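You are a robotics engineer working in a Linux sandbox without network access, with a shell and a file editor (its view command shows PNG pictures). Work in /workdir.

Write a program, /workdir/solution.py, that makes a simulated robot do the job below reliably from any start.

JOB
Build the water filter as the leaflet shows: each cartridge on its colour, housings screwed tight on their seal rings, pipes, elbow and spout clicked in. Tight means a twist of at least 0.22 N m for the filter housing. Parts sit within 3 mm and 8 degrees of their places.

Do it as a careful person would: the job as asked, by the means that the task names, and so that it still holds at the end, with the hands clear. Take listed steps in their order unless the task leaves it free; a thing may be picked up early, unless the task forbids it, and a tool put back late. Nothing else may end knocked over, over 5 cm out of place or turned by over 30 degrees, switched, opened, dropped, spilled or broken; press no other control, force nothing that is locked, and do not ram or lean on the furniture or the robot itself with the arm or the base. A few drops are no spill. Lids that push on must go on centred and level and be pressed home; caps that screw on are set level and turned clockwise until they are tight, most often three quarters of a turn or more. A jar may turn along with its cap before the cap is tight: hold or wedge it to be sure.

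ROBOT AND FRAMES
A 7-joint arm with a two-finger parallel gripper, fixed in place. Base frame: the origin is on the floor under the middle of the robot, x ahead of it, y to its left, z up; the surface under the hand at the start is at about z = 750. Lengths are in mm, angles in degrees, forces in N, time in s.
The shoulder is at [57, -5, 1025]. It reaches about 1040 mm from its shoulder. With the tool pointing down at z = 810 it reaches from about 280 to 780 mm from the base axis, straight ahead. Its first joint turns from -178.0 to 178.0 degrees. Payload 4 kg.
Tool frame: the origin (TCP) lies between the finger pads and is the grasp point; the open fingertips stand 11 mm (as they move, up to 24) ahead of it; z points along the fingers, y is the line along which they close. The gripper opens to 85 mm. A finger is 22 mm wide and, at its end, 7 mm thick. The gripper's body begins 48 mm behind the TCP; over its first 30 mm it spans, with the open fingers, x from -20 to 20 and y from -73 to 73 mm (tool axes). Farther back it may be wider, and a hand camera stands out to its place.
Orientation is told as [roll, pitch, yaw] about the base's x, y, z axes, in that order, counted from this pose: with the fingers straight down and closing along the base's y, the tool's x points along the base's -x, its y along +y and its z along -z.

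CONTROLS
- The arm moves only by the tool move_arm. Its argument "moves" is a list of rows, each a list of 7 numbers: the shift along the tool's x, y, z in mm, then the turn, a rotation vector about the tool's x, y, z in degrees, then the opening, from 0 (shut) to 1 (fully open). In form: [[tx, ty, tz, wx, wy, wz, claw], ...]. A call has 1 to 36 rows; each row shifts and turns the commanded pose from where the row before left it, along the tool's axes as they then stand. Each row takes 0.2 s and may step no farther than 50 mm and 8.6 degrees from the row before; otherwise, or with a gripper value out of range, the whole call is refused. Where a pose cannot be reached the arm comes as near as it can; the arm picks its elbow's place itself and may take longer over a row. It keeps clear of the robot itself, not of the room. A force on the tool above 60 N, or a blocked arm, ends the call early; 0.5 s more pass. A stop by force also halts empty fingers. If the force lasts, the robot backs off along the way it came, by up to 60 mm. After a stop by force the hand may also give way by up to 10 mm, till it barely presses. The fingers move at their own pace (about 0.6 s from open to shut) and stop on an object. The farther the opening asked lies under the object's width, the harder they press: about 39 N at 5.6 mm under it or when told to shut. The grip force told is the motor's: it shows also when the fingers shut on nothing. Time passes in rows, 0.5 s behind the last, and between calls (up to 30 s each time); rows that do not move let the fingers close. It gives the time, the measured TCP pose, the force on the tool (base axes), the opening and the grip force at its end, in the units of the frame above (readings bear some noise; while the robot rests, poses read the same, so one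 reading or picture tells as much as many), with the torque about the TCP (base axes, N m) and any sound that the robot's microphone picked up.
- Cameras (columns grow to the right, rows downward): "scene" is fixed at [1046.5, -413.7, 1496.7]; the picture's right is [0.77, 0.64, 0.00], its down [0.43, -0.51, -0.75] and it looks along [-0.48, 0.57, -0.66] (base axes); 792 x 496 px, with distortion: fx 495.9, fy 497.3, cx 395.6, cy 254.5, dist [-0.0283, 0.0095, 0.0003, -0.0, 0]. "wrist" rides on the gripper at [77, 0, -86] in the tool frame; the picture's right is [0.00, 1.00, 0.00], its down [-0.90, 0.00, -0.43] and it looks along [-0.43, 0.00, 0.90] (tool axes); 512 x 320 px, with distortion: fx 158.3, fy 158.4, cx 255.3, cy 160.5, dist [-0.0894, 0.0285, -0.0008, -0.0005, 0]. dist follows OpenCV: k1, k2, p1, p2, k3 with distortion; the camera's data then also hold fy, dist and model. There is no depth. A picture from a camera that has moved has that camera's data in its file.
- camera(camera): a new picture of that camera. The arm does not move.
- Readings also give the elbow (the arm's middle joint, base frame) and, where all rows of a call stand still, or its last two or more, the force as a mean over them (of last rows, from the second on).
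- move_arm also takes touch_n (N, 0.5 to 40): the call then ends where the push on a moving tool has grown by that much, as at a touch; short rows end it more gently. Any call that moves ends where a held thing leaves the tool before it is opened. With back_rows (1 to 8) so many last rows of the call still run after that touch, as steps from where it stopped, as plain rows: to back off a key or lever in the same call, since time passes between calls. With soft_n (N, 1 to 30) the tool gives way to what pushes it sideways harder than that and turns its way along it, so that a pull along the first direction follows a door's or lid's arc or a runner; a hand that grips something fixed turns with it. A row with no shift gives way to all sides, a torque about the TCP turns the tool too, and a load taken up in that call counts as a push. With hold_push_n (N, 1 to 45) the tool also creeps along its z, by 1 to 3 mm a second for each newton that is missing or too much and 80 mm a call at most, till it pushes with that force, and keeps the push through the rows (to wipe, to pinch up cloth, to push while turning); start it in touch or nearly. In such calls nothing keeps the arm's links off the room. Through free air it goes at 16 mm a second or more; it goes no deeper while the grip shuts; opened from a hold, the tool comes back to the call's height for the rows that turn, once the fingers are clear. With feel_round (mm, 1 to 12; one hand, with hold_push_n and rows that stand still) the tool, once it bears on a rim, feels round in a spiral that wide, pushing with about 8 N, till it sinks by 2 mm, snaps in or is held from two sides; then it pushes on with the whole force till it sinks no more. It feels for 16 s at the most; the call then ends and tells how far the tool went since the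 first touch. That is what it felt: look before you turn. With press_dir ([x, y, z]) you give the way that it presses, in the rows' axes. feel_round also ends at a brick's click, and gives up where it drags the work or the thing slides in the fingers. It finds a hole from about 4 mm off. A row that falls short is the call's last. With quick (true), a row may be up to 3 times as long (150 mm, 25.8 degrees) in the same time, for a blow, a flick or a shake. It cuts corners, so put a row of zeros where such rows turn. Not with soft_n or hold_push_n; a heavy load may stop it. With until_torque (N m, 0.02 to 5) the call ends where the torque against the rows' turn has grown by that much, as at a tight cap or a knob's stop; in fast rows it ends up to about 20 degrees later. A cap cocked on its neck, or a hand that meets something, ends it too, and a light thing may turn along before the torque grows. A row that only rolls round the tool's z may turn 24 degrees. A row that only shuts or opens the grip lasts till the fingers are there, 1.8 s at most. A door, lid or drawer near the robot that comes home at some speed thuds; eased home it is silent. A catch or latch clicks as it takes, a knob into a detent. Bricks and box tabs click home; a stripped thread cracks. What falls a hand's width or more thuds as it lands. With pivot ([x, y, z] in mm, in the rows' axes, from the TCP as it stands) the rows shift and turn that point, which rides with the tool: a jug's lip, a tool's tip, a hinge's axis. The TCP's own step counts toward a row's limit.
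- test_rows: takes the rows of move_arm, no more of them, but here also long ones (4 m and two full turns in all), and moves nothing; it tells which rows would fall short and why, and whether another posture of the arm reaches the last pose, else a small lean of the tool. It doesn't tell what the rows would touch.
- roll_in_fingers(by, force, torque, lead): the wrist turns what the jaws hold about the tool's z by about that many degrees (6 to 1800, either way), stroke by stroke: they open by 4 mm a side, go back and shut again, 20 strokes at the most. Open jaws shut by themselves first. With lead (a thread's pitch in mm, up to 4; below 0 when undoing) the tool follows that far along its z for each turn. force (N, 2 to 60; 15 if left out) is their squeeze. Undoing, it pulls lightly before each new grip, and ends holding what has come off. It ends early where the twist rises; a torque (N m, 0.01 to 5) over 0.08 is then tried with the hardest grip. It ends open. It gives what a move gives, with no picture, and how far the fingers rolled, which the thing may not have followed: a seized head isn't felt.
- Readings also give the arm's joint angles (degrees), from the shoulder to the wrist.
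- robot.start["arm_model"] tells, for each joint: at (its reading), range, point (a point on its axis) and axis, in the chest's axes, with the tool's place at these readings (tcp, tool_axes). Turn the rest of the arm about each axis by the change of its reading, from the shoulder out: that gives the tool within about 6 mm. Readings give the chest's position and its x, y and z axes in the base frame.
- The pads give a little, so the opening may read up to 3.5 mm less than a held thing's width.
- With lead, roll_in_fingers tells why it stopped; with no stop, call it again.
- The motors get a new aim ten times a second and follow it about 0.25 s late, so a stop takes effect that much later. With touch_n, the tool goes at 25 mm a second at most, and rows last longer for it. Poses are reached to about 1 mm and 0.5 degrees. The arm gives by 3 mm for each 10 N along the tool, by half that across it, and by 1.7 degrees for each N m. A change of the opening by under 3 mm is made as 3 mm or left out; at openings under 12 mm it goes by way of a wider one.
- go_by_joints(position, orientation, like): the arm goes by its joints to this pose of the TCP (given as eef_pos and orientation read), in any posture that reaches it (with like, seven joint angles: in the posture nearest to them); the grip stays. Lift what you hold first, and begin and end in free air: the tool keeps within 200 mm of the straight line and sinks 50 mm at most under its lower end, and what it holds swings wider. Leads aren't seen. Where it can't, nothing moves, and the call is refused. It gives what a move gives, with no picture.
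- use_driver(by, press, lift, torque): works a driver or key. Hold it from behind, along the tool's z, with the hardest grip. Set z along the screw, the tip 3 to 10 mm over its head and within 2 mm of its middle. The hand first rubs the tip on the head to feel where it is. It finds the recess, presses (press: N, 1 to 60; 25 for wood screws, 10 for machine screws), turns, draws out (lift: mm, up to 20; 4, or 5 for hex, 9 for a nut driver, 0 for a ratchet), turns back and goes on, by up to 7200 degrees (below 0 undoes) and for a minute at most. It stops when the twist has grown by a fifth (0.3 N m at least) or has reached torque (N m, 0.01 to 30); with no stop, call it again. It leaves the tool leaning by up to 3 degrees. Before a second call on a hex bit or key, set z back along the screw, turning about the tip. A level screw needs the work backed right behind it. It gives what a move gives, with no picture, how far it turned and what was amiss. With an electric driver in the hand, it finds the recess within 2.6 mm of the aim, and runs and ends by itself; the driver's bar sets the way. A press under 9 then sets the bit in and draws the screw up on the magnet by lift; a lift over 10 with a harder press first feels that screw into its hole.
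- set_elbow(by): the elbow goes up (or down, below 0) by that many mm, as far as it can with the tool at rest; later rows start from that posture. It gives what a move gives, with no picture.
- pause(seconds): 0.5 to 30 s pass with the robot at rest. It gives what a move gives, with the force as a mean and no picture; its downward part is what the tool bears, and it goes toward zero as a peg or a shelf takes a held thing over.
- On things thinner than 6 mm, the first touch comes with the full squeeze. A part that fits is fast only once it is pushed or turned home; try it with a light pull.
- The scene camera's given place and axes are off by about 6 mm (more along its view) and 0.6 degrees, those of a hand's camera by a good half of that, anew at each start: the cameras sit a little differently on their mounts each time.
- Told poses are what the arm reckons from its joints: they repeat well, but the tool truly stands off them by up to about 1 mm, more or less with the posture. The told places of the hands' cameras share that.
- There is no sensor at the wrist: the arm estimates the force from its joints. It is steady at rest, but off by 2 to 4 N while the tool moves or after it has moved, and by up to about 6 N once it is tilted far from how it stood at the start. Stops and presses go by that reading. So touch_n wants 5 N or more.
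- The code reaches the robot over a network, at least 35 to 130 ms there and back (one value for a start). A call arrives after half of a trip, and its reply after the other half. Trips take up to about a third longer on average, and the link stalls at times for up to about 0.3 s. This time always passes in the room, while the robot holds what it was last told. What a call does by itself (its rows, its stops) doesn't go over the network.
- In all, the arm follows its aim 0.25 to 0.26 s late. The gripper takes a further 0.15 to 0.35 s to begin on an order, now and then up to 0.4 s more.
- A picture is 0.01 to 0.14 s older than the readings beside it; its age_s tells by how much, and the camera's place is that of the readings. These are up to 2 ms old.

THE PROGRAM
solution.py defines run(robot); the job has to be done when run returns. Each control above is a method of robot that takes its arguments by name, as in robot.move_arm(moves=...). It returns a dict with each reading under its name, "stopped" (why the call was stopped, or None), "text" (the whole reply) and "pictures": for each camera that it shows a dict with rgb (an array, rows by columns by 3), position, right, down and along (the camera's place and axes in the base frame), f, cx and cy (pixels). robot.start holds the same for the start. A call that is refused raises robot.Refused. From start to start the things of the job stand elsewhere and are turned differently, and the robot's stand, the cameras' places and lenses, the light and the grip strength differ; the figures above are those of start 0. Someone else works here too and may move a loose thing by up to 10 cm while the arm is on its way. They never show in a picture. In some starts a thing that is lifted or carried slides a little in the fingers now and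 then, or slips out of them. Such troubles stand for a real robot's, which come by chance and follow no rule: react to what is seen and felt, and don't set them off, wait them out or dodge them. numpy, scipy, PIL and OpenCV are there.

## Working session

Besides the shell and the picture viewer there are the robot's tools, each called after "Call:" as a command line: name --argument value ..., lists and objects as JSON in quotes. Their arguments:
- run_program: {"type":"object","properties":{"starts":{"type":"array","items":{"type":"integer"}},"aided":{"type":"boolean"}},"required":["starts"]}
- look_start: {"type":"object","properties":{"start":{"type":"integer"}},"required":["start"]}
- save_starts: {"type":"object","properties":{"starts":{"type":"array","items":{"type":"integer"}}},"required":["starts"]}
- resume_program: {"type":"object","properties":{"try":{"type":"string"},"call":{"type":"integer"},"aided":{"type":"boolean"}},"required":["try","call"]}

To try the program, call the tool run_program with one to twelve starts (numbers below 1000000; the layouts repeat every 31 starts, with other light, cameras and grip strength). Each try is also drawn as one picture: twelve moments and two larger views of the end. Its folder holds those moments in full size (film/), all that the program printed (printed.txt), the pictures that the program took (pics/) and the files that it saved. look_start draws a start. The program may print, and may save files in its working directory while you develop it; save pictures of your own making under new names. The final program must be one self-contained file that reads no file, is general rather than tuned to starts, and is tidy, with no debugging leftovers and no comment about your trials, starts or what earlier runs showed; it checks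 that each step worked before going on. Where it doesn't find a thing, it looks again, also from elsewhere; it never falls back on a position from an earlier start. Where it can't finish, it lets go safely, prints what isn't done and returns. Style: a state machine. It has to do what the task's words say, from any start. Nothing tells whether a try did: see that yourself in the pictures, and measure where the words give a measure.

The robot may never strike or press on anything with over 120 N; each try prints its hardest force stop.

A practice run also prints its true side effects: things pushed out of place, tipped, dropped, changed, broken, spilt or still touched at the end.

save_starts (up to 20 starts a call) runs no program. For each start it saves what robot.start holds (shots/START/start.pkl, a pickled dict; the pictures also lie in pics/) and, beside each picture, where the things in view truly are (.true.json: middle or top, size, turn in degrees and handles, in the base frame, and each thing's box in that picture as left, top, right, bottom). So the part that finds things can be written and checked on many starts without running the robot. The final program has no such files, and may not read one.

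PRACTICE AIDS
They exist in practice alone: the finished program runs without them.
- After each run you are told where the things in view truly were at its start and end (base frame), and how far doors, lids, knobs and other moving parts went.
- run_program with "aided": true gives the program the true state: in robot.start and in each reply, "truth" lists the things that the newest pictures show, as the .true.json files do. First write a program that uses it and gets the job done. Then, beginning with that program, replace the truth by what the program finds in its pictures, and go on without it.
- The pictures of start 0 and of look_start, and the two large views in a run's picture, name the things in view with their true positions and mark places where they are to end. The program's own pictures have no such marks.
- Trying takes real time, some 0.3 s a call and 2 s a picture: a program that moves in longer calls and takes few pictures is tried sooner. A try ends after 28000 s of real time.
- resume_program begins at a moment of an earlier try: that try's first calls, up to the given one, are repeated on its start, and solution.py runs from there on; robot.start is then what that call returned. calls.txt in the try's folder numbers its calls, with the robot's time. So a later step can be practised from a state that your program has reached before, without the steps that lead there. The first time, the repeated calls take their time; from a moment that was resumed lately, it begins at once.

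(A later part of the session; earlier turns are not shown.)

```bash
cd /workdir; cat src/k_machine.py
```

```text
# ---------------------------------------------------------------------------------------------- the job

LIGHT_PUSH, HELD_PUSH, FIRM_PUSH = 9.0, 24.0, 36.0
TIGHT, TIGHT_ENOUGH = 0.4, 0.28  # N m; the twist that a housing is screwed to, and the least that counts
PITCH, STROKE_STEP = 3.0, 7.5
CAP_WIDTH, CAP_GRIP = 33.8, 108.5  # the height of the fingertips on the cap leaves the housing's shoulder free
MOST_TROUBLES, MOST_TRANSFERS = 8, 14

# Heights of a part's foot over the base's: where it ends, where the hand takes it, where it counts as entered and where
# it meets its seat; and its free way above.
Seating = namedtuple('Seating', 'home release entered rim rise')
PLUGGED = Seating(38.3, 38.3, 45.0, SOCKET_TOP, 27.0)
SLIPPED_ON = Seating(DECK, NECK_TOP, NECK_TOP - 0.7, NECK_TOP, 20.0)
LOWERED_IN = Seating(DECK, DECK, DECK + 1.5, NECK_TOP, 35.0)
SCREWED_ON = Seating(40.5, 49.6, 51.0, NECK_TOP, 98.0)
Step = namedtuple('Step', 'kind at seating')

RETRY_OFFSETS = ((0, 0), (2.2, 0), (-2.2, 0), (0, 2), (0, -2), (4.5, 0), (-4.5, 0))  # along and across the line of sight
HELD, SLID = (0.8, 0.4, 0.8, 1.2, 2.0, 1.2), (6, 1, 6, 5, 15, 5)  # slack of a part's pose in the fingers


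class State(Enum):
    FIND_KIT = auto()
    SURVEY = auto()
    NEXT_STEP = auto()
    LOCATE = auto()
    PLAN = auto()
    PICK = auto()
    CARRY = auto()
    SEAT = auto()
    SET_DOWN = auto()
    CHECK = auto()
    PRESS = auto()
    SWIVEL = auto()
    SCREW = auto()
    INSPECT = auto()
    RECOVER = auto()
    GIVE_UP = auto()
    END = auto()


class Builder:
    """The state machine: each state is the method of its name and returns the next state."""

    def __init__(self, robot):
        self.robot = robot
        self.arm, self.scene = Arm(robot), Scene()
        self.eye = Eye(self.arm)
        self.mover = Mover(self.arm, self.eye, self.scene)
        self.planner = Planner(self.scene, self.arm.kinematics)
        self.steps, self.done = None, []  # the steps that are left, and (step, part) for those that are done
        self.part = self.transfer = self.origin = self.grip = None
        self.views = []
        self.troubles = self.transfers = self.inspections = 0
        self.pressed = False

    def run(self):
        state = State.FIND_KIT
        while state is not State.END:
            try:
                state = getattr(self, state.name.lower())()
            except (Trouble, self.robot.Refused) as trouble:
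                print(f'{state.name}: {trouble}')
                self.troubles += 1
                state = State.END if state is State.GIVE_UP else State.GIVE_UP if self.troubles > MOST_TROUBLES else State.RECOVER

    @property
    def step(self):
        return self.steps[0]

    def seat_pose(self, step, height):
        return self.scene.base @ shift(*step.at, height)

    def offset(self, step, T):
        """How far a part's pose is from its place: a shift and a rotation vector."""
        home = self.seat_pose(step, step.seating.home)
        return min((untwist(inverse(home) @ T @ twin) for twin in step.kind.twins), key=lambda miss: np.linalg.norm(miss[3:]))

    def entered(self, step, T):
        """Whether a part with this pose stands in its seat, home or not."""
        miss, lean = self.offset(step, T), angle_between(T[:3, 2], Z)
        if step.kind is RINGS:
            return np.hypot(*miss[:2]) < 4 and lean < 25 and miss[2] + DECK < NECK_TOP + 4
        return np.hypot(*miss[:2]) < 4 and lean < 12 and miss[2] + step.seating.home < step.seating.entered + 3.5

    def count_attempt(self, weight=1):
        self.transfers += weight
        if self.transfers > MOST_TRANSFERS:
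            self.troubles = MOST_TROUBLES
            raise Trouble(f'the {self.step.kind.name} has been tried too often')

    # ------------------------------------------------------------------ finding things

    def find_kit(self):
        """Find the base, set the hand camera right by it, and read the order of the cartridges off its necks."""
        arm, scene, mover = self.arm, self.scene, self.mover
        overview = View(self.robot.camera(camera='scene')['pictures']['scene'], [])
        fit = scene.locate_base([overview], (450, 0), 750)
        radial = bearing(fit.pose[:3, 3] if fit.support > LIKELY else arm.tool[:3, 3])
        high = pointing(430 * heading(radial) + 1100 * Z, radial)
        mover.require(arm.go_by_joints(high, arm.kinematics.solve(high)[0]))
        views = [self.eye.look()]
        if fit.support < LIKELY or self.troubles:
            for side in (-50, 50, 0):
                mover.travel(turn(Z, side) @ high)
                views.append(self.eye.look())
            fit = scene.locate_base(views, (450, 0), 750)
        scene.base = fit.pose
        scene.locate_surroundings(views + [overview])
        deck = apply(scene.base, (0, 0, DECK))
        self.views = [mover.look_at(deck, 225, azimuth=azimuth, leans=(lean,))
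                      for azimuth, lean in ((115, 0), (0, 0), (0, 35), (-110, 0), (-110, -20))]
        scene.base = scene.locate_base(self.views, deck, 120).pose
        self.views += self.sweep()
        scene.base = self.eye.calibrate(self.views, scene.base)
        if scene.refit_base(self.views[:5]).support < SURE:
            raise Trouble('the base is not found')
        scene.locate_surroundings(self.views)
        scene.map_ground(self.views)
        self.steps = ([Step(PIPES, at, PLUGGED) for at in PIPE_SEATS] + [Step(ELBOWS, INLET, PLUGGED)]
                      + [Step(RINGS, at, SLIPPED_ON) for at in NECKS]
                      + [Step(kind, at, LOWERED_IN) for kind, at in zip(scene.neck_colours(self.views[:5]), NECKS)]
                      + [Step(HOUSINGS, at, SCREWED_ON) for at in NECKS] + [Step(SPOUTS, OUTLET, PLUGGED)])
        self.find_parts()
        return State.NEXT_STEP

    def sweep(self, xs=(-340, -170, 0, 170, 340), ys=(-80, 90), height=300):
        """Views of the tray from a grid of places above it."""
        places = [(x, y, 0) for k, x in enumerate(xs) for y in ys[::(-1) ** k]]
        return [self.mover.look_at(apply(self.scene.tray, place), height) for place in places]

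    def find_parts(self):
        """Find the parts that are not yet mounted; the step's part may already stand in its seat."""
        scene, self.part = self.scene, None
        scene.things = [thing for thing in scene.things if thing.mounted]
        if self.transfers:
            step = self.step
            fit = max((self.seen_at_seat(step, Thing(step.kind, self.seat_pose(step, DECK) @ turn(Z, yaw)), self.views)
                       for yaw in range(0, 360 if step.kind.swivels else 1, 45)), key=lambda each: each.support)
            if fit.support > LIKELY:
                scene.things.append(Thing(step.kind, fit.pose))
        scene.find_missing(self.views, scene.tray[:3, 3], 600)

    def survey(self):
        """Find the base and the loose parts anew; look from further places if one is missing."""
        scene = self.scene
        self.arm.set_opening(FULL_WIDTH)
        self.views = self.sweep()
        fit = scene.refit_base(self.views)
        if fit.support < LIKELY:
            fit = max(fit, scene.locate_base(self.views, scene.tray[:3, 3], 500), key=lambda each: each.support)
        scene.move_base(fit.pose)
        self.find_parts()
        if any(scene.missing(kind) for kind in KINDS):
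            self.views += self.sweep((480, 255, 85, -85, -255, -480), (-150, 0, 200), 250)
            self.find_parts()
        if self.steps and not scene.loose(self.step.kind):
            self.troubles += 2
            raise Trouble(f'no {self.step.kind.name} is found')
        return State.NEXT_STEP

    def next_step(self):
        if not self.steps:
            return State.INSPECT
        loose = self.scene.loose(self.step.kind)
        if not loose:
            return State.SURVEY
        home = self.seat_pose(self.step, 0)[:2, 3]
        at_seat = [thing for thing in loose if np.linalg.norm(thing.pose[:2, 3] - home) < 25]
        self.part = min(at_seat or loose, key=self.planner.ease)
        return State.CHECK if self.entered(self.step, self.part.pose) else State.LOCATE

    def locate(self):
        """Measure the step's part closely, and see whether the parts round it are still where they were."""
        scene, part = self.scene, self.part
        self.arm.set_opening(FULL_WIDTH)
        centre = part.middle
        self.views = [self.mover.look_at(np.r_[centre[:2], TRAY_Z], aside=aside, height=250) for aside in (80, -80)]
        lost = []
        for thing in [thing for thing in scene.things if not thing.mounted and np.linalg.norm(thing.middle - centre) < 260]:
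            fit = scene.measure(thing, self.views)
            if fit.support > LIKELY:
                thing.pose = fit.pose
            elif thing is part or (fit.support < 0.25 and fit.sought > 40):
                lost.append(thing)
        scene.things = [thing for thing in scene.things if thing not in lost]
        for thing in lost:
            scene.find_missing(self.views, thing.middle, 170, [thing.kind])
        if any(scene.missing(thing.kind) for thing in lost):
            raise Trouble(f'a {lost[0].kind.name} is no longer where it was')
        return State.NEXT_STEP if part in lost else State.PLAN

    # ------------------------------------------------------------------ moving a part

    def plan(self):
        self.count_attempt()
        seating = self.step.seating
        self.transfer = self.planner.plan(self.part, Place(self.seat_pose(self.step, seating.release), seating.rise, True))
        if self.transfer is NO_TRANSFER:
            raise Trouble(f'the {self.step.kind.name} cannot be taken')
        return State.PICK

    def pick(self):
        """Look once more from just before the part, then take it and lift it."""
        arm, scene, mover = self.arm, self.scene, self.mover
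        _, thing, grasp, twin, _ = self.transfer
        arm.set_opening(grasp.opening)
        planned = thing.pose @ twin @ grasp.pose
        mover.travel(backed(planned, STAND_OFF))
        view = self.eye.look()
        fit = scene.measure(thing, self.views + [view], square=False)
        near = scene.refit(Thing(thing.kind, fit.pose), [view], (0.7, 0.7, 0.5, 1, 1, 1), (3, 2), thing)
        if near.support < 0.33 and near.sought > 15:
            self.troubles += 1
            return State.LOCATE
        thing.pose = fit.pose @ twin
        tool = thing.pose @ grasp.pose
        if self.planner.room(thing).hand_gap(tool, grasp.opening) < -1:
            self.views.append(view)
            return State.PLAN
        try:
            mover.close_on(thing, grasp, tool)
            self.origin = Place(thing.pose)
            mover.require(arm.rise(self.planner.lift(thing.kind), step=8))
        except Trouble:
            self.planner.failed.append((thing.kind, grasp))
            raise
        self.grip, self.pressed, arm.sounds = mover.load.pose, False, ''
        return State.CARRY

    def examine_load(self):
        """Measure how the part sits in the fingers, and where the base is if the picture shows it well."""
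        mover, view = self.mover, self.eye.look()
        mover.require(True)
        shape, guess = mover.load.shape, view.tool @ self.grip
        pads = view.tool @ shift(0, 0, fingertip(self.arm.width) - 6)
        fit = fit_pose(shape, guess, [view], HELD, (4, 3, 2, 2), pads)
        if fit.support < 0.75:
            nudges = [np.array([x, 0, z, 0, tilt, 0]) for x, z, tilt in
                      ((0, 0, 0), (5, 0, 0), (-5, 0, 0), (0, 5, 0), (0, 10, 0), (0, 0, 12), (0, 0, -12), (0, 0, 25), (0, 0, -25))]
            slid = max((fit_pose(shape, guess, [view], SLID, frame=pads, nudge=nudge) for nudge in nudges), key=lambda each: each.support)
            if slid.support > max(fit.support + 0.15, LIKELY):
                fit, self.grip = slid, inverse(view.tool) @ slid.pose
        if fit.support > LIKELY:
            mover.load = mover.load._replace(pose=inverse(view.tool) @ fit.pose)
        mover.carried.pose = view.tool @ mover.load.pose
        return view

    def goal_tool(self):
        return self.transfer.place.pose @ inverse(self.mover.load.pose)

    def align(self, height, offset=(0, 0)):
        """Look at the part and the base together, and bring the part over its seat at a height above its goal."""
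        scene, place = self.scene, self.transfer.place
        fit = scene.refit_base([self.examine_load()])
        if fit.support < 0.4 and fit.sought > 60:
            raise Trouble('the base is no longer where it was')
        if fit.support > 0.4:
            self.transfer = self.transfer._replace(place=place._replace(pose=fit.pose @ inverse(scene.base) @ place.pose))
            scene.move_base(fit.pose)
        self.check_room()
        sight = bearing(place.pose[:3, 3] - (self.arm.tool @ self.eye.mount)[:3, 3])
        self.mover.require(self.arm.move(shift(apply(turn(Z, sight), (*offset, height))) @ self.goal_tool(), 7, rest=1, touch_n=9))

    def check_room(self):
        if self.mover.room().hand_gap(self.goal_tool(), self.arm.width) < -2.5:
            raise Trouble('the part sits too badly in the fingers')

    def carry(self):
        place = self.transfer.place
        self.examine_load()
        self.check_room()
        self.mover.travel(raised(self.goal_tool(), place.rise))
        return State.SEAT if place.seat else State.SET_DOWN

    def set_down(self):
        """Lower the part until it touches, and let it go."""
        arm, mover = self.arm, self.mover
        self.examine_load()
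        goal = self.goal_tool()
        mover.require(arm.move(raised(goal, 8), touch_n=8))
        free = arm.settle()
        arm.sink(goal, free, 3.5, -8)
        arm.unload(free)
        mover.require(True)
        thing = mover.carried
        mover.let_go()
        thing.pose = thing.kind.lying(thing.pose, self.scene.floor(thing.middle))
        return State.LOCATE

    # ------------------------------------------------------------------ seating a part

    def seat(self):
        """Bring the part into its seat and let it go; where it does not go in, try again a little to the side."""
        arm, mover, seating = self.arm, self.mover, self.step.seating
        rim = seating.rim - seating.release
        if seating is SCREWED_ON:
            self.align(seating.rise - 4)
            mover.require(arm.move(raised(self.goal_tool(), rim + 15), 10, touch_n=9))
        self.align(rim + 9)
        for offset in RETRY_OFFSETS:
            self.align(rim + 3.5, offset)
            goal, free = self.goal_tool(), arm.settle()
            seated = self.lower_in(goal, free)
            arm.unload(free)
            mover.require(True)
            if seated:
                mover.let_go()
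                return State.CHECK
            mover.require(arm.move(raised(arm.tool, goal[2, 3] + rim + 9 - arm.tool[2, 3]), 5))
        raise Trouble(f'the {self.step.kind.name} does not go into its seat')

    def lower_in(self, goal, free):
        """Lower the part, rocking it under a light push where it binds, and click it in if it is a plug."""
        arm, seating = self.arm, self.step.seating
        if seating is SLIPPED_ON:  # the inner finger lands on the neck, and the ring drops from there
            return arm.sink(goal, free, 2.5, -1) or arm.tool[2, 3] - goal[2, 3] < 4
        push, entered = LIGHT_PUSH if seating is PLUGGED else LIGHT_PUSH / 2, seating.entered - seating.release
        for radius in (1.2, 1.8):
            if not arm.sink(goal, free, push, entered):
                self.mover.require(True)
                arm.rock((arm.tool @ self.mover.load.pose)[:3, 3], radius)
        if not arm.sink(goal, free, push, entered):
            return False
        if seating is PLUGGED:
            if arm.sink(goal, free, 5, 1.5) and 'snap' not in arm.sounds and arm.force[2] - free[2] < 4:
                return False  # no seal resists: the stem has gone past the socket
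            if 'snap' not in arm.sounds:
                arm.sink(goal, free, HELD_PUSH, -3)
        return True

    def seen_at_seat(self, step, part, views):
        """The best fit of a part that stands upright in its seat, at any of the heights that it can have there."""
        seating, yaw = step.seating, self.offset(step, part.pose)[5] if step.kind.swivels else 0.0
        heights = np.arange(seating.home, seating.rim + 2, 4.5)
        slack = (1.0, 1.0, 2, 8, 8, 1) if step.kind is RINGS else (0.5, 0.5, 2, 1, 1, 10 if step.kind.swivels else 1)
        fits = [self.scene.refit(Thing(step.kind, self.seat_pose(step, height) @ turn(Z, yaw + more)), views, slack, (4, 3, 2, 2), part)
                for height in heights for more in ((0, -15, 15) if step.kind.swivels else (0,))]
        return max(fits, key=lambda fit: fit.support)

    def look_at_seat(self, step, first=()):
        views = list(first) + [self.mover.look_at(self.seat_pose(step, DECK)[:3, 3], 225, aside=aside) for aside in (90, -90)[len(first):]]
        fit = self.scene.refit_base(views)
        if fit.support > LIKELY:
            self.scene.move_base(fit.pose)
        return views

    def check(self):
        """See that the part is in its seat, and what it still needs."""
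        step, part, arm = self.step, self.part, self.arm
        here = [self.eye.look()] if np.linalg.norm(arm.tool[:3, 3] - part.middle) < 160 else []
        self.views = self.look_at_seat(step, here)
        fit = self.seen_at_seat(step, part, self.views)
        part.pose, miss = fit.pose, self.offset(step, fit.pose)
        if fit.support < 0.35 or not self.entered(step, fit.pose):
            raise Trouble(f'the {step.kind.name} is not in its seat')
        if step.seating is SCREWED_ON:
            return State.SCREW
        if step.seating is SLIPPED_ON and not self.pressed and miss[2] + np.hypot(*miss[3:5]) / 2 > 3:
            return State.PRESS
        if step.seating is PLUGGED and 'snap' not in arm.sounds and not (self.pressed and miss[2] < 2.2):
            return State.PRESS
        if step.kind.swivels and abs(miss[5]) > 3:
            return State.SWIVEL
        return self.step_done()

    def step_done(self):
        self.part.pose, self.part.mounted = self.seat_pose(self.step, self.step.seating.home), True
        self.done.append((self.steps.pop(0), self.part))
        self.troubles = self.transfers = 0
        self.planner.failed.clear()
        self.arm.sounds = ''
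        return State.NEXT_STEP

    def upright_at_home(self):
        yaw = self.offset(self.step, self.part.pose)[5] if self.step.kind.swivels else 0.0
        return self.seat_pose(self.step, self.step.seating.home) @ turn(Z, yaw)

    def press(self):
        """Push a ring down its neck, or a plug home, with the fingertips."""
        arm, mover, plug = self.arm, self.mover, self.step.seating is PLUGGED
        self.count_attempt(3)
        push, goal = self.planner.push(self.part, self.upright_at_home())
        above = raised(goal, 10 if plug else 20)
        arm.set_opening(push.opening)
        mover.travel(backed(above, STAND_OFF))
        mover.require(arm.move(above, 7, touch_n=9))
        arm.set_opening(push.width)
        free = arm.settle()
        arm.sink(goal, free, FIRM_PUSH if plug else LIGHT_PUSH + 4, -6)
        self.pressed = arm.force[2] - free[2] > FIRM_PUSH if plug else arm.tool[2, 3] - goal[2, 3] < 1.5
        arm.unload(free)
        arm.set_opening(push.opening)
        mover.require(arm.rise(5) and arm.move(backed(arm.tool, STAND_OFF), 12))
        return State.CHECK

    def swivel(self):
        """Turn the part in its socket to point the way that the leaflet shows."""
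        arm, mover, part = self.arm, self.mover, self.part
        self.count_attempt(2)
        part.pose = self.upright_at_home()
        _, grasp, tools = self.planner.swivel(part, -self.offset(self.step, part.pose)[5])
        arm.set_opening(grasp.opening)
        mover.travel(backed(tools[0], STAND_OFF))
        mover.close_on(part, grasp, tools[0])
        arm.follow(tools[1:], rest=1, touch_n=15)
        mover.let_go()
        return State.CHECK

    def stroke(self):
        """Tool poses on the cap of the tight housing, in steps of a clockwise stroke; the tool leans if it has to."""
        room, centre = self.planner.room(self.part), self.seat_pose(self.step, SCREWED_ON.home + CAP_GRIP)[:3, 3]

        def free(T):
            return room.hand_gap(T, CAP_WIDTH + 12) > 0 and self.arm.kinematics.solve(T, raised(T, 20)) is not None

        for lean in (0, 8, 15, 22, 30):
            grip = shift(0, 0, 11 * np.sin(np.radians(lean))) @ backed(pointing((0, 0, 0), 0, lean), fingertip(CAP_WIDTH))
            left, right = (list(takewhile(free, [shift(centre) @ turn(Z, bearing(centre) + side * angle) @ grip
                                                 for angle in np.arange(0, 128, STROKE_STEP)])) for side in (1, -1))
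            if len(left) + len(right) > 16:
                return left[::-1] + right[1:]
        raise Trouble('the housing cannot be reached')

    def release_twist(self):
        """Wind the arm up against the cap a little; tells by how much the twist falls when the fingers then open."""
        arm = self.arm
        arm.move(about(self.part.pose[:3, 3], turn(Z, -1.0)) @ arm.aim, rest=3)
        held = arm.torque[2]
        arm.set_opening(CAP_WIDTH + 12)
        return held - arm.torque[2]

    def screw(self):
        """Turn the housing clockwise, stroke by stroke and following its thread down, until it takes the twist."""
        arm, mover, step = self.arm, self.mover, self.step
        self.count_attempt(3)
        arc, height, tight = self.stroke(), max(self.offset(step, self.part.pose)[2], 0.0), False
        arm.set_opening(CAP_WIDTH + 12)
        mover.travel(raised(arc[0], height + 24))
        arm.settle()
        turned, stops = 0.0, 0
        while not tight and turned < 1700 and stops < 5:
            mover.require(arm.move(raised(arc[0], height), 7, touch_n=9) or arm.tool[2, 3] < arc[0][2, 3] + height + 5)
            arm.set_opening(0)
            if abs(arm.width - CAP_WIDTH) > 3.5:
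                arm.set_opening(CAP_WIDTH + 12)
                raise Trouble('the fingers did not close on the cap')
            heights = np.maximum(height - PITCH * STROKE_STEP / 360 * np.arange(len(arc)), 0)
            stopped = not arm.follow([raised(T, h - 1) for T, h in zip(arc, heights)][1:], until_torque=TIGHT)
            reached = int(np.argmin([np.linalg.norm(untwist(inverse(T) @ arm.tool)[3:]) for T in arc]))
            turned, stops, height = turned + STROKE_STEP * reached, stops + stopped, heights[reached]
            if stopped:
                tight = self.release_twist() > TIGHT_ENOUGH
            else:
                arm.set_opening(CAP_WIDTH + 12)
            if not tight:
                mover.require(arm.follow([raised(T, height + 5) for T in arc[reached::-1]]))
        mover.require(arm.rise(35, step=12))
        fit = self.seen_at_seat(step, self.part, self.look_at_seat(step))
        self.part.pose = fit.pose
        if fit.support < 0.35:
            raise Trouble('the housing is not on its neck')
        return self.step_done() if tight and self.offset(step, fit.pose)[2] < 2.8 else State.SCREW

    # ------------------------------------------------------------------ ending

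    def inspect(self):
        """See that the parts that show are still as they should be, and take the hand clear."""
        self.arm.set_opening(FULL_WIDTH)
        for at in (INLET, OUTLET):
            step, part = next((step, part) for step, part in self.done if step.at == at)
            fit = self.seen_at_seat(step, part, self.look_at_seat(step))
            miss = self.offset(step, fit.pose)
            if fit.support < 0.35 or abs(miss[5]) > 5 or miss[2] > 3:
                self.inspections += 1
                self.done.remove((step, part))
                self.steps.append(step)
                self.part, part.pose, part.mounted, self.pressed = part, fit.pose, False, False
                return State.CHECK if self.inspections < 4 else State.GIVE_UP
        self.mover.travel(self.mover.viewpoint(self.scene.base[:3, 3], 380))
        print('The water filter is built.')
        return State.END

    def recover(self):
        """Put down what the hand holds, get clear of the parts and look at everything anew."""
        arm, mover = self.arm, self.mover
        if mover.holds():
            mover.require(arm.rise(25, step=8))
            self.transfer = self.transfer._replace(place=self.origin)
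            mover.travel(raised(self.goal_tool(), self.origin.rise))
            self.set_down()
        else:
            mover.carried = mover.load = None
            arm.move(backed(arm.tool, 25), 10)
        return State.FIND_KIT if self.steps is None else State.SURVEY

    def give_up(self):
        names = ['everything'] if self.steps is None else [step.kind.name for step in self.steps] or ['the last inspection']
        print('Not done: ' + ', '.join(names))
        self.recover()
        self.mover.travel(self.mover.room().overhead(self.arm.tool, self.arm.width))
        return State.END


def run(robot):
    Builder(robot).run()
```

```bash
cd /workdir; cat src/d_view.py src/d_w_search.py src/e_hand.py
```

```text
# ---------------------------------------------------------------------------------------------- pictures

TRAY_TINT, WOOD_TINT = np.array([-0.215, 0.215, -0.60]), np.array([0.095, -0.30, -0.32])


def tints(rgb):
    """Per pixel: log red/green, log blue/green and log brightness."""
    logs = np.log(cv2.GaussianBlur(rgb.astype(np.float32), (0, 0), 0.6) + 4)
    return np.dstack([logs[..., 0] - logs[..., 1], logs[..., 2] - logs[..., 1], logs.mean(2)])


def white_point(tint):
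    """The tint that white has in a picture, judged by the tray; None if too little of that shows."""
    pixels = tint[::2, ::2].reshape(-1, 3)
    pixels = pixels[pixels[:, 2] > 3.4]
    guess = TRAY_TINT + [-0.04, 0.03, 0]
    for width in (0.17, 0.14, 0.1, 0.07, 0.05):
        near = pixels[np.linalg.norm(pixels[:, :2] - guess[:2], axis=1) < width]
        if len(near) < 600:
            return None
        guess = np.median(near, axis=0)
    return guess - TRAY_TINT


class View:
    """A picture with its camera model and, per pixel, how well it matches each colour."""

    def __init__(self, picture, whites):
        """whites: the white points of this camera's pictures so far; this one's is added."""
        self.told = pose(np.array([picture['right'], picture['down'], picture['along']]).T, picture['position'])
        self.told[:3, :3] = Rotation.from_matrix(self.told[:3, :3]).as_matrix()
        self.pose = self.told
        self.focus = np.array([picture['f'], picture.get('fy', picture['f'])])
        self.centre = np.array([picture['cx'], picture['cy']])
        self.lens = np.array(picture.get('dist', np.zeros(5)), float)
        self.rgb = np.array(picture['rgb'], np.uint8)
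        self.free = np.ones(self.rgb.shape[:2], np.uint8)
        self.screens = []  # (shape, pose) of solids that hide what lies behind them
        tint = tints(self.rgb)
        own = white_point(tint)
        if own is not None:
            whites.append(own)
        self.white = np.median(whites, axis=0) if whites else np.array([-0.04, 0.03, 5.0])
        if own is not None:
            self.white[2] = (self.white[2] + own[2]) / 2
        red, blue, light = np.moveaxis(tint - self.white.astype(np.float32), 2, 0)
        hue = np.hypot(red, blue + 0.02)
        neutral = ramp(hue, 0.22, 0.12)
        slate = ramp(np.hypot(red - TRAY_TINT[0], blue - TRAY_TINT[1]), 0.14, 0.08)
        wood = ramp(np.hypot(red - WOOD_TINT[0], blue - WOOD_TINT[1]), 0.14, 0.08)
        self.match = {
            WHITE: neutral * ramp(light, -0.85, -0.45),
            PALE: neutral * ramp(light, -1.4, -1.0),
            GREY: neutral * ramp(light, -1.6, -1.3) * ramp(light, -0.15, -0.45),
            BLACK: ramp(hue, 0.27, 0.17) * ramp(light, -0.8, -1.05),
            CHROME: np.maximum(ramp(hue, 0.24, 0.12) * ramp(light, -1.2, -0.7), ramp(light, -0.12, 0.1) * (1 - wood)),
            BLUE: ramp(blue, 0.28, 0.42),
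            GREEN: ramp(red, -0.12, -0.28) * ramp(blue, 0.08, -0.08),
            RED: ramp(red, 0.14, 0.32),
            SLATE: slate,
            GROUND: np.maximum(slate, wood),
            SHADE: ramp(light, -0.1, -1.2),
        }

    def project(self, points, camera=None):
        """The pixels of points; those that the lens cannot show land far outside the picture."""
        camera = self.pose if camera is None else camera
        local = (points - camera[:3, 3]) @ camera[:3, :3]
        depth = np.maximum(local[..., 2], 1e-3)
        x, y = np.clip(local[..., 0] / depth, -3, 3), np.clip(local[..., 1] / depth, -3, 3)
        k1, k2, p1, p2, k3 = self.lens
        rr = x * x + y * y
        capped = np.minimum(rr, 3.6)
        scale = 1 + capped * (k1 + capped * (k2 + capped * k3))
        return np.stack([x * scale + 2 * p1 * x * y + p2 * (rr + 2 * x * x),
                         y * scale + 2 * p2 * x * y + p1 * (rr + 2 * y * y)], -1) * self.focus + self.centre

    def rays(self, pixels):
        matrix = np.array([[self.focus[0], 0, self.centre[0]], [0, self.focus[1], self.centre[1]], [0, 0, 1]])
        flat = cv2.undistortPointsIter(np.reshape(pixels, (-1, 1, 2)).astype(float), matrix, self.lens, None, None,
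                                       (cv2.TERM_CRITERIA_COUNT, 12, 0))[:, 0]
        return unit(np.c_[flat, np.ones(len(flat))]) @ self.pose[:3, :3].T

    @staticmethod
    def sample(image, pixels):
        """An image's values at an array (rows, columns, 2) of pixels; zero outside it."""
        return cv2.remap(image, pixels.astype(np.float32), None, cv2.INTER_LINEAR)

    def shows(self, pixels):
        return self.sample(self.free, pixels) > 0

    def without(self, pieces, screens=()):
        """The same view with the pixels left out that convex pieces (arrays of points) cover."""
        view = copy(self)
        view.free, view.screens = self.free.copy(), list(screens)
        for points in pieces:
            points = points[(points - self.pose[:3, 3]) @ self.pose[:3, 2] > 5]
            if len(points):
                outline = cv2.convexHull(np.int32(self.project(points) * 8))
                cv2.fillConvexPoly(view.free, outline, 0, shift=3)
                cv2.polylines(view.free, [outline], True, 0, 2, shift=3)
        return view


# ---------------------------------------------------------------------------------------------- fitting

Edges = namedtuple('Edges', 'view points pixels normals weights colours sought')
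Fit = namedtuple('Fit', 'pose support sought')  # support: the share of the sought edges that was found in place


def visible_contours(view, shape, T):
    """Points where the shape's colour should end in a view: places, pixels, outward normals and colours."""
    eye = apply(inverse(T), view.pose[:3, 3])
    pixel_size = np.linalg.norm(eye - shape.middle) / view.focus[0]
    points, tangents, colours = shape.contours(eye, max(2.0 * pixel_size, shape.reach / 40))
    depth = np.linalg.norm(points - eye, axis=1)
    aside = unit(np.cross(tangents, points - eye)) * (depth / view.focus[0])[:, None]
    probes = [shape.cast(eye, unit(points + step * aside - eye))[1] for step in (-1.5, -0.4, 0.4, 1.5)]
    keep = (probes[0] == probes[1]) & (probes[2] == probes[3]) & (probes[1] != probes[2])
    keep &= shape.cast(eye, unit(points - eye))[0] > depth - 3
    for (screen, place), step in product(view.screens, (-1.5, 1.5)):
        relative = inverse(place) @ T
        keep &= screen.cast(apply(relative, eye), unit(points + step * aside - eye) @ relative[:3, :3].T)[0] > depth - 1.5
    flip = probes[2] == colours
    keep &= (flip | (probes[1] == colours)) & (colours < SHADE)
    beyond = np.where(flip, probes[1], probes[2])[keep]
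    aside = np.where(flip[:, None], -aside, aside)[keep]
    points, tangents, colours = points[keep], tangents[keep], colours[keep]
    world = apply(T, points)
    pixels = view.project(world)
    along = unit(view.project(apply(T, points + 0.1 * tangents)) - pixels)
    normals = along[:, ::-1] * [1, -1]
    normals *= np.sign(((view.project(apply(T, points + aside)) - pixels) * normals).sum(1))[:, None]
    keep = np.ones(len(points), bool)
    if len(points):
        keep = view.shows(pixels[:, None] + normals[:, None] * [[-2], [2]]).all(1)
    return points[keep], pixels[keep], normals[keep], colours[keep], beyond[keep]


def find_edges(view, shape, T, reach):
    """Search across the shape's expected contours, up to `reach` pixels, for the true ones."""
    points, pixels, normals, colours, beyond = visible_contours(view, shape, T)
    if not len(points):
        return Edges(view, points, pixels, normals, np.zeros(0), colours, colours)
    steps = np.arange(-2 * reach - 6, 2 * reach + 7) / 2
    lines = pixels[:, None] + steps[None, :, None] * normals[:, None]
    along = normals[:, None, ::-1] * [1, -1]
    image = view.rgb.astype(np.float32) / np.exp(view.white[2])
    profile = sum(view.sample(image, lines + side * along) for side in (-0.8, 0, 0.8)) / 3
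    on_white = (colours == CHROME) & (view.sample(view.match[WHITE], lines[:, -8:]).min(1) > 0.6)
    shiny = (colours == CHROME) & ~on_white
    profile[shiny] *= 0.55 / (profile[shiny].mean(2, keepdims=True) + 0.02)  # highlights would outshine the true edges
    change = np.zeros_like(profile)
    change[:, 1:-1] = profile[:, 2:] - profile[:, :-2]
    grey = change.mean(2, keepdims=True)
    slope = np.sqrt(grey[..., 0] ** 2 + 4 * ((change - grey) ** 2).sum(2))
    inside = np.zeros(lines.shape[:2], np.float32)
    for colour in np.unique(colours):
        inside[colours == colour] = view.sample(view.match[colour], lines[colours == colour])
    if (beyond == SHADE).any():
        inside[beyond == SHADE] = 1 - view.sample(view.match[SHADE], lines[beyond == SHADE])
    if on_white.any():
        inside[on_white] = np.minimum(2 * view.sample(view.match[SHADE], lines[on_white]), 1)
    drop = cv2.filter2D(inside, -1, np.array([[1, 1, 1, 1, 0, 0, 0, -1, -1, -1, -1]], np.float32) / 4)
    score = np.sqrt(slope) * np.maximum(drop, 0) * view.shows(lines) * (np.abs(steps) <= reach)
    best = (score * np.exp(-0.5 * (steps / reach) ** 2)).argmax(1)
    rows = np.arange(len(points))
    best = np.clip(best, 3, len(steps) - 4)
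    strength = score[rows, best]
    best += slope[rows[:, None], best[:, None] + np.arange(-2, 3)].argmax(1) - 2
    before, peak, after = (slope[rows, best + k] for k in (-1, 0, 1))
    offset = steps[best] + 0.25 * np.clip((before - after) / np.minimum(before - 2 * peak + after, -1e-6), -1, 1)
    weights = ramp(strength, 0.02, 0.15)
    seen = weights > 0
    found = pixels + offset[:, None] * normals
    return Edges(view, points[seen], found[seen], normals[seen], weights[seen], colours[seen], colours)


def edge_errors(edges, T, camera=None):
    return ((edges.view.project(apply(T, edges.points), camera) - edges.pixels) * edges.normals).sum(1)


def softened(errors, scale):
    """Errors whose squares grow only slowly beyond `scale`, so that false edges count little."""
    return np.sign(errors) * scale * np.sqrt(np.log1p((errors / scale) ** 2))


def fit_pose(shape, guess, views, slack, reaches=(6, 5, 4, 3, 2, 2), frame=None, nudge=np.zeros(6)):
    """Fit a shape to its edges in the views.

    slack tells how far the pose is expected to differ from the guess: shifts along and turns about the axes of
    `frame` (by default level, at the shape's middle). The search begins `nudge` away from the guess.
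    """
    frame = shift(apply(guess, shape.middle)) if frame is None else frame
    relative, slack = inverse(frame) @ guess, np.r_[slack, 0.6 if CHROME in shape.colour else 0.15]
    state = np.r_[nudge, 0.0]  # the last entry is how much wider than the shape its picture is, in pixels
    found = []

    def errors(state):
        T = frame @ twist(state) @ relative
        return np.concatenate([edge_errors(edges, T) + state[6] for edges in found])

    for reach in reaches:
        found = [find_edges(view, shape, frame @ twist(state) @ relative, reach) for view in views]
        weights = np.concatenate([edges.weights for edges in found])
        if len(weights) < 6:
            return Fit(guess, 0.0, sum(len(edges.sought) for edges in found))
        for _ in range(3):
            now = errors(state)
            slopes = np.array([(errors(state + step) - now) / 0.05 for step in 0.05 * np.eye(7)]).T
            trust = weights / (1 + (now / (0.25 * reach)) ** 2) / 0.6 ** 2
            stiffness = (slopes.T * trust) @ slopes + np.diag(slack ** -2.0)
            state = state - np.linalg.solve(stiffness, (slopes.T * trust) @ now + state / slack ** 2)
    agreeing = np.bincount(np.concatenate([edges.colours for edges in found]),
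                           np.sqrt(weights) * (np.abs(errors(state)) < 1.0), CLEAR)
    sought = np.bincount(np.concatenate([edges.sought for edges in found]), minlength=CLEAR)
    overall = agreeing.sum() / sought.sum()
    weakest = ((agreeing + 3 * overall) / (sought + 3)).min()
    return Fit(frame @ twist(state) @ relative, float(np.sqrt(overall * weakest)), int(sought.sum()))


# ---------------------------------------------------------------------------------------------- searching

Marks = namedtuple('Marks', 'points colour wanted weight', defaults=[1.0])
Guess = namedtuple('Guess', 'score pose')


class Evidence:
    """How well the views agree that a colour is at the places of a level grid, at any height."""

    LEVEL, COARSE = 6.0, 4

    def __init__(self, views, centre, half, step=3.0):
        self.views, self.step = views, step
        self.cells = int(np.ceil(2 * half / step / self.COARSE))
        self.size = self.cells * self.COARSE
        self.corner = np.asarray(centre)[:2] - step * (self.size - 1) / 2
        self.known = {}

    def layer(self, colour, level):
        if (colour, level) not in self.known:
            ticks = (np.arange(self.cells) * self.COARSE + (self.COARSE - 1) / 2) * self.step
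            points = lattice(ticks + self.corner[0], ticks + self.corner[1], [level * self.LEVEL]).reshape(self.cells, -1, 3)
            total, weight = np.zeros((2, self.size, self.size), np.float32)
            for view in self.views:
                nearness = (300 / np.linalg.norm(points - view.pose[:3, 3], axis=2)) ** 4
                fine = cv2.resize(np.dstack([view.project(points), nearness]).astype(np.float32), (self.size, self.size))
                trust = fine[..., 2] * view.shows(fine[..., :2])
                total += trust * view.sample(view.match[colour], fine[..., :2])
                weight += trust
            self.known[colour, level] = total / np.maximum(weight, 1e-6)
        return self.known[colour, level]

    def scores(self, pattern, yaw):
        """How well a pattern of marks, turned by yaw, fits with its origin at each place of the grid."""
        score = np.ones((self.size, self.size), np.float32)
        for marks in pattern:
            total = np.zeros_like(score)
            points = apply(turn(Z, yaw), marks.points) / [self.step, self.step, self.LEVEL]
            for i, j, level in np.rint(points).astype(int):
                to, source = (tuple(slice(max(0, k), max(0, self.size + min(0, k))) for k in (sign * i, sign * j)) for sign in (-1, 1))
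                total[to] += self.layer(marks.colour, level)[source]
            share = np.clip(total / len(points), 0, 1)
            score *= (share if marks.wanted else 1 - share) ** marks.weight
        return score

    def search(self, pattern, yaws, count=1, apart=20.0):
        """The best guesses, some way apart, for the pattern's pose."""
        best, best_yaw = np.zeros((2, self.size, self.size), np.float32)
        for yaw in yaws:
            score = self.scores(pattern, yaw)
            best_yaw[score > best] = yaw
            best = np.maximum(best, score)
        guesses = []
        for _ in range(count):
            i, j = np.unravel_index(best.argmax(), best.shape)
            place = shift(*(self.corner + self.step * np.array([i, j])), 0) @ turn(Z, best_yaw[i, j])
            guesses.append(Guess(float(best[i, j]), place))
            cv2.circle(best, (int(j), int(i)), int(apart / self.step), 0, -1)
        return guesses


def thinned(points, count):
    """A few of the points, spread out evenly."""
    chosen, gap = [], np.linalg.norm(points - points.mean(0), axis=1)
    for _ in range(min(count, len(points))):
        chosen.append(points[gap.argmax()])
        gap = np.minimum(gap, np.linalg.norm(points - chosen[-1], axis=1)) if len(chosen) > 1 else np.linalg.norm(points - chosen[0], axis=1)
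    return np.array(chosen)


def pattern_of(shape, rest, around):
    """Marks for a shape that rests in a pose: its colours within it, and another colour round it."""
    cores = {}
    for i, rod in enumerate(shape.rods):
        line = np.linspace(rod.start, rod.end, 3 + 2 * int(shape.length[i] / 8))[1:-1]
        if rod.radius > 12:
            middle = (rod.radius + rod.bore) / 2 if rod.bore else 0.7 * rod.radius
            line = (line[:, None] + middle * shape.circle(i, middle, 10)).reshape(-1, 3)
        if rod.colour != CLEAR and not (rod.bore and CLEAR in shape.colour):
            cores.setdefault(rod.colour, []).append(apply(rest, line))
    pattern = [Marks(thinned(np.vstack(lines), 20), colour, True) for colour, lines in cores.items()]
    main = max(pattern, key=lambda marks: len(marks.points))
    ticks = np.arange(-shape.reach - 15, shape.reach + 15, 2.0)
    plane = lattice(ticks, ticks, [np.median(main.points[:, 2])])
    gap = KDTree(apply(rest, shape.skin)[:, :2]).query(plane[:, :2])[0]
    outside = shape.distance(apply(inverse(rest), plane)) > 0
    border = thinned(plane[(gap > 8) & (gap < 11) & outside], 20)
    sides = np.array_split(border[np.argsort(np.arctan2(border[:, 1], border[:, 0]))], 4)
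    return pattern + [Marks(side, around, True, 0.25) for side in sides]


def resting(shape, orientation, floor):
    """The shape's pose when it rests in an orientation on a floor, with its middle over the origin."""
    lowest = apply(orientation, shape.skin)[:, 2].min()
    return shift(*-apply(orientation, shape.middle)[:2], floor - lowest) @ orientation


def best_views(views, points, count):
    """The views that show most of the points, from nearest by."""
    shares = {view: view.shows(view.project(points[None])).mean() for view in views}
    showing = [view for view in views if shares[view] > 0.25]
    return sorted(showing, key=lambda view: np.linalg.norm(view.pose[:3, 3] - points.mean(0)) / np.sqrt(shares[view]))[:count]


# ---------------------------------------------------------------------------------------------- the hand

FULL_WIDTH = 85.0


def fingertip(width):
    """How far the fingertips stand ahead of the TCP: the fingers swing forward as they close."""
    return 11 + 0.95 * (np.sqrt(57.15 ** 2 - (width / 2 - 4.9) ** 2) - 43.04)


def finger_boxes(width):
    """Boxes (lowest corner, highest corner) round both fingers in the tool frame; the pads come first."""
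    half, tip = width / 2, fingertip(width)
    boxes = []
    for x, inner, outer, back, front in (
            (11, half, half + 7.5, tip - 20, tip),
            (11, half, half + 12, tip - 38, tip - 20),
            (14, half + 2, half + 22, tip - 46, tip - 34),
            (20, half + 2, half + 32, tip - 60, tip - 42),
            (20, min(half + 2, 0.5 * half + 6), max(half + 32, 58 + 0.3 * half), -95, tip - 60)):
        boxes += [((-x, inner, back), (x, outer, front)), ((-x, -outer, back), (x, -inner, front))]
    return np.array(boxes)


BODY_BOXES = np.array([
    ((-22, -38, -100), (22, 38, -60)),       # palm
    ((-40, -42, -150), (40, 42, -96)),       # gripper housing
    ((-47, -47, -340), (47, 47, -140)),      # wrist
    ((60, -22, -122), (100, 22, -78)),       # hand camera
    ((30, -15, -140), (80, 15, -102)),       # its bracket
    ((30, -48, -200), (90, 48, -143)),       # sensor head on the wrist
    ((-60, -26, -140), (-30, 26, -88)),      # block opposite the camera
], float)


def hand_boxes(width):
    return np.vstack([finger_boxes(width), BODY_BOXES])


BOX_MARGINS = np.repeat([1.0, 2.0, 3.0, 4.0, 5.0, 8.0], [2, 2, 2, 2, 2, len(BODY_BOXES)])


def box_corners(boxes):
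    picks = np.array([[i, j, k] for i in (0, 1) for j in (0, 1) for k in (0, 1)])
    return boxes[:, picks, np.arange(3)]


def box_distance(boxes, points):
    """The distance from each box to the nearest of the points; negative if one is inside."""
    if not len(points):
        return np.full(len(boxes), np.inf)
    gap = np.maximum(boxes[:, None, 0] - points, points - boxes[:, None, 1])
    return (np.linalg.norm(np.maximum(gap, 0), axis=2) + np.minimum(gap.max(2), 0)).min(1)


def mask_hand(view, tool, width):
    """Mark the pixels that the hand covers."""
    view.free[:] = 1
    for corners in box_corners(np.vstack([finger_boxes(width), BODY_BOXES[:1]])):
        points = np.vstack([(corners[:, None] * (1 - k) + corners * k).reshape(-1, 3) for k in (0, 0.25, 0.5)])
        outline = cv2.convexHull(np.int32(view.project(apply(tool, points)) * 8))
        cv2.fillConvexPoly(view.free, outline, 0, shift=3)
    view.free = cv2.erode(view.free, np.ones((3, 3), np.uint8))
```

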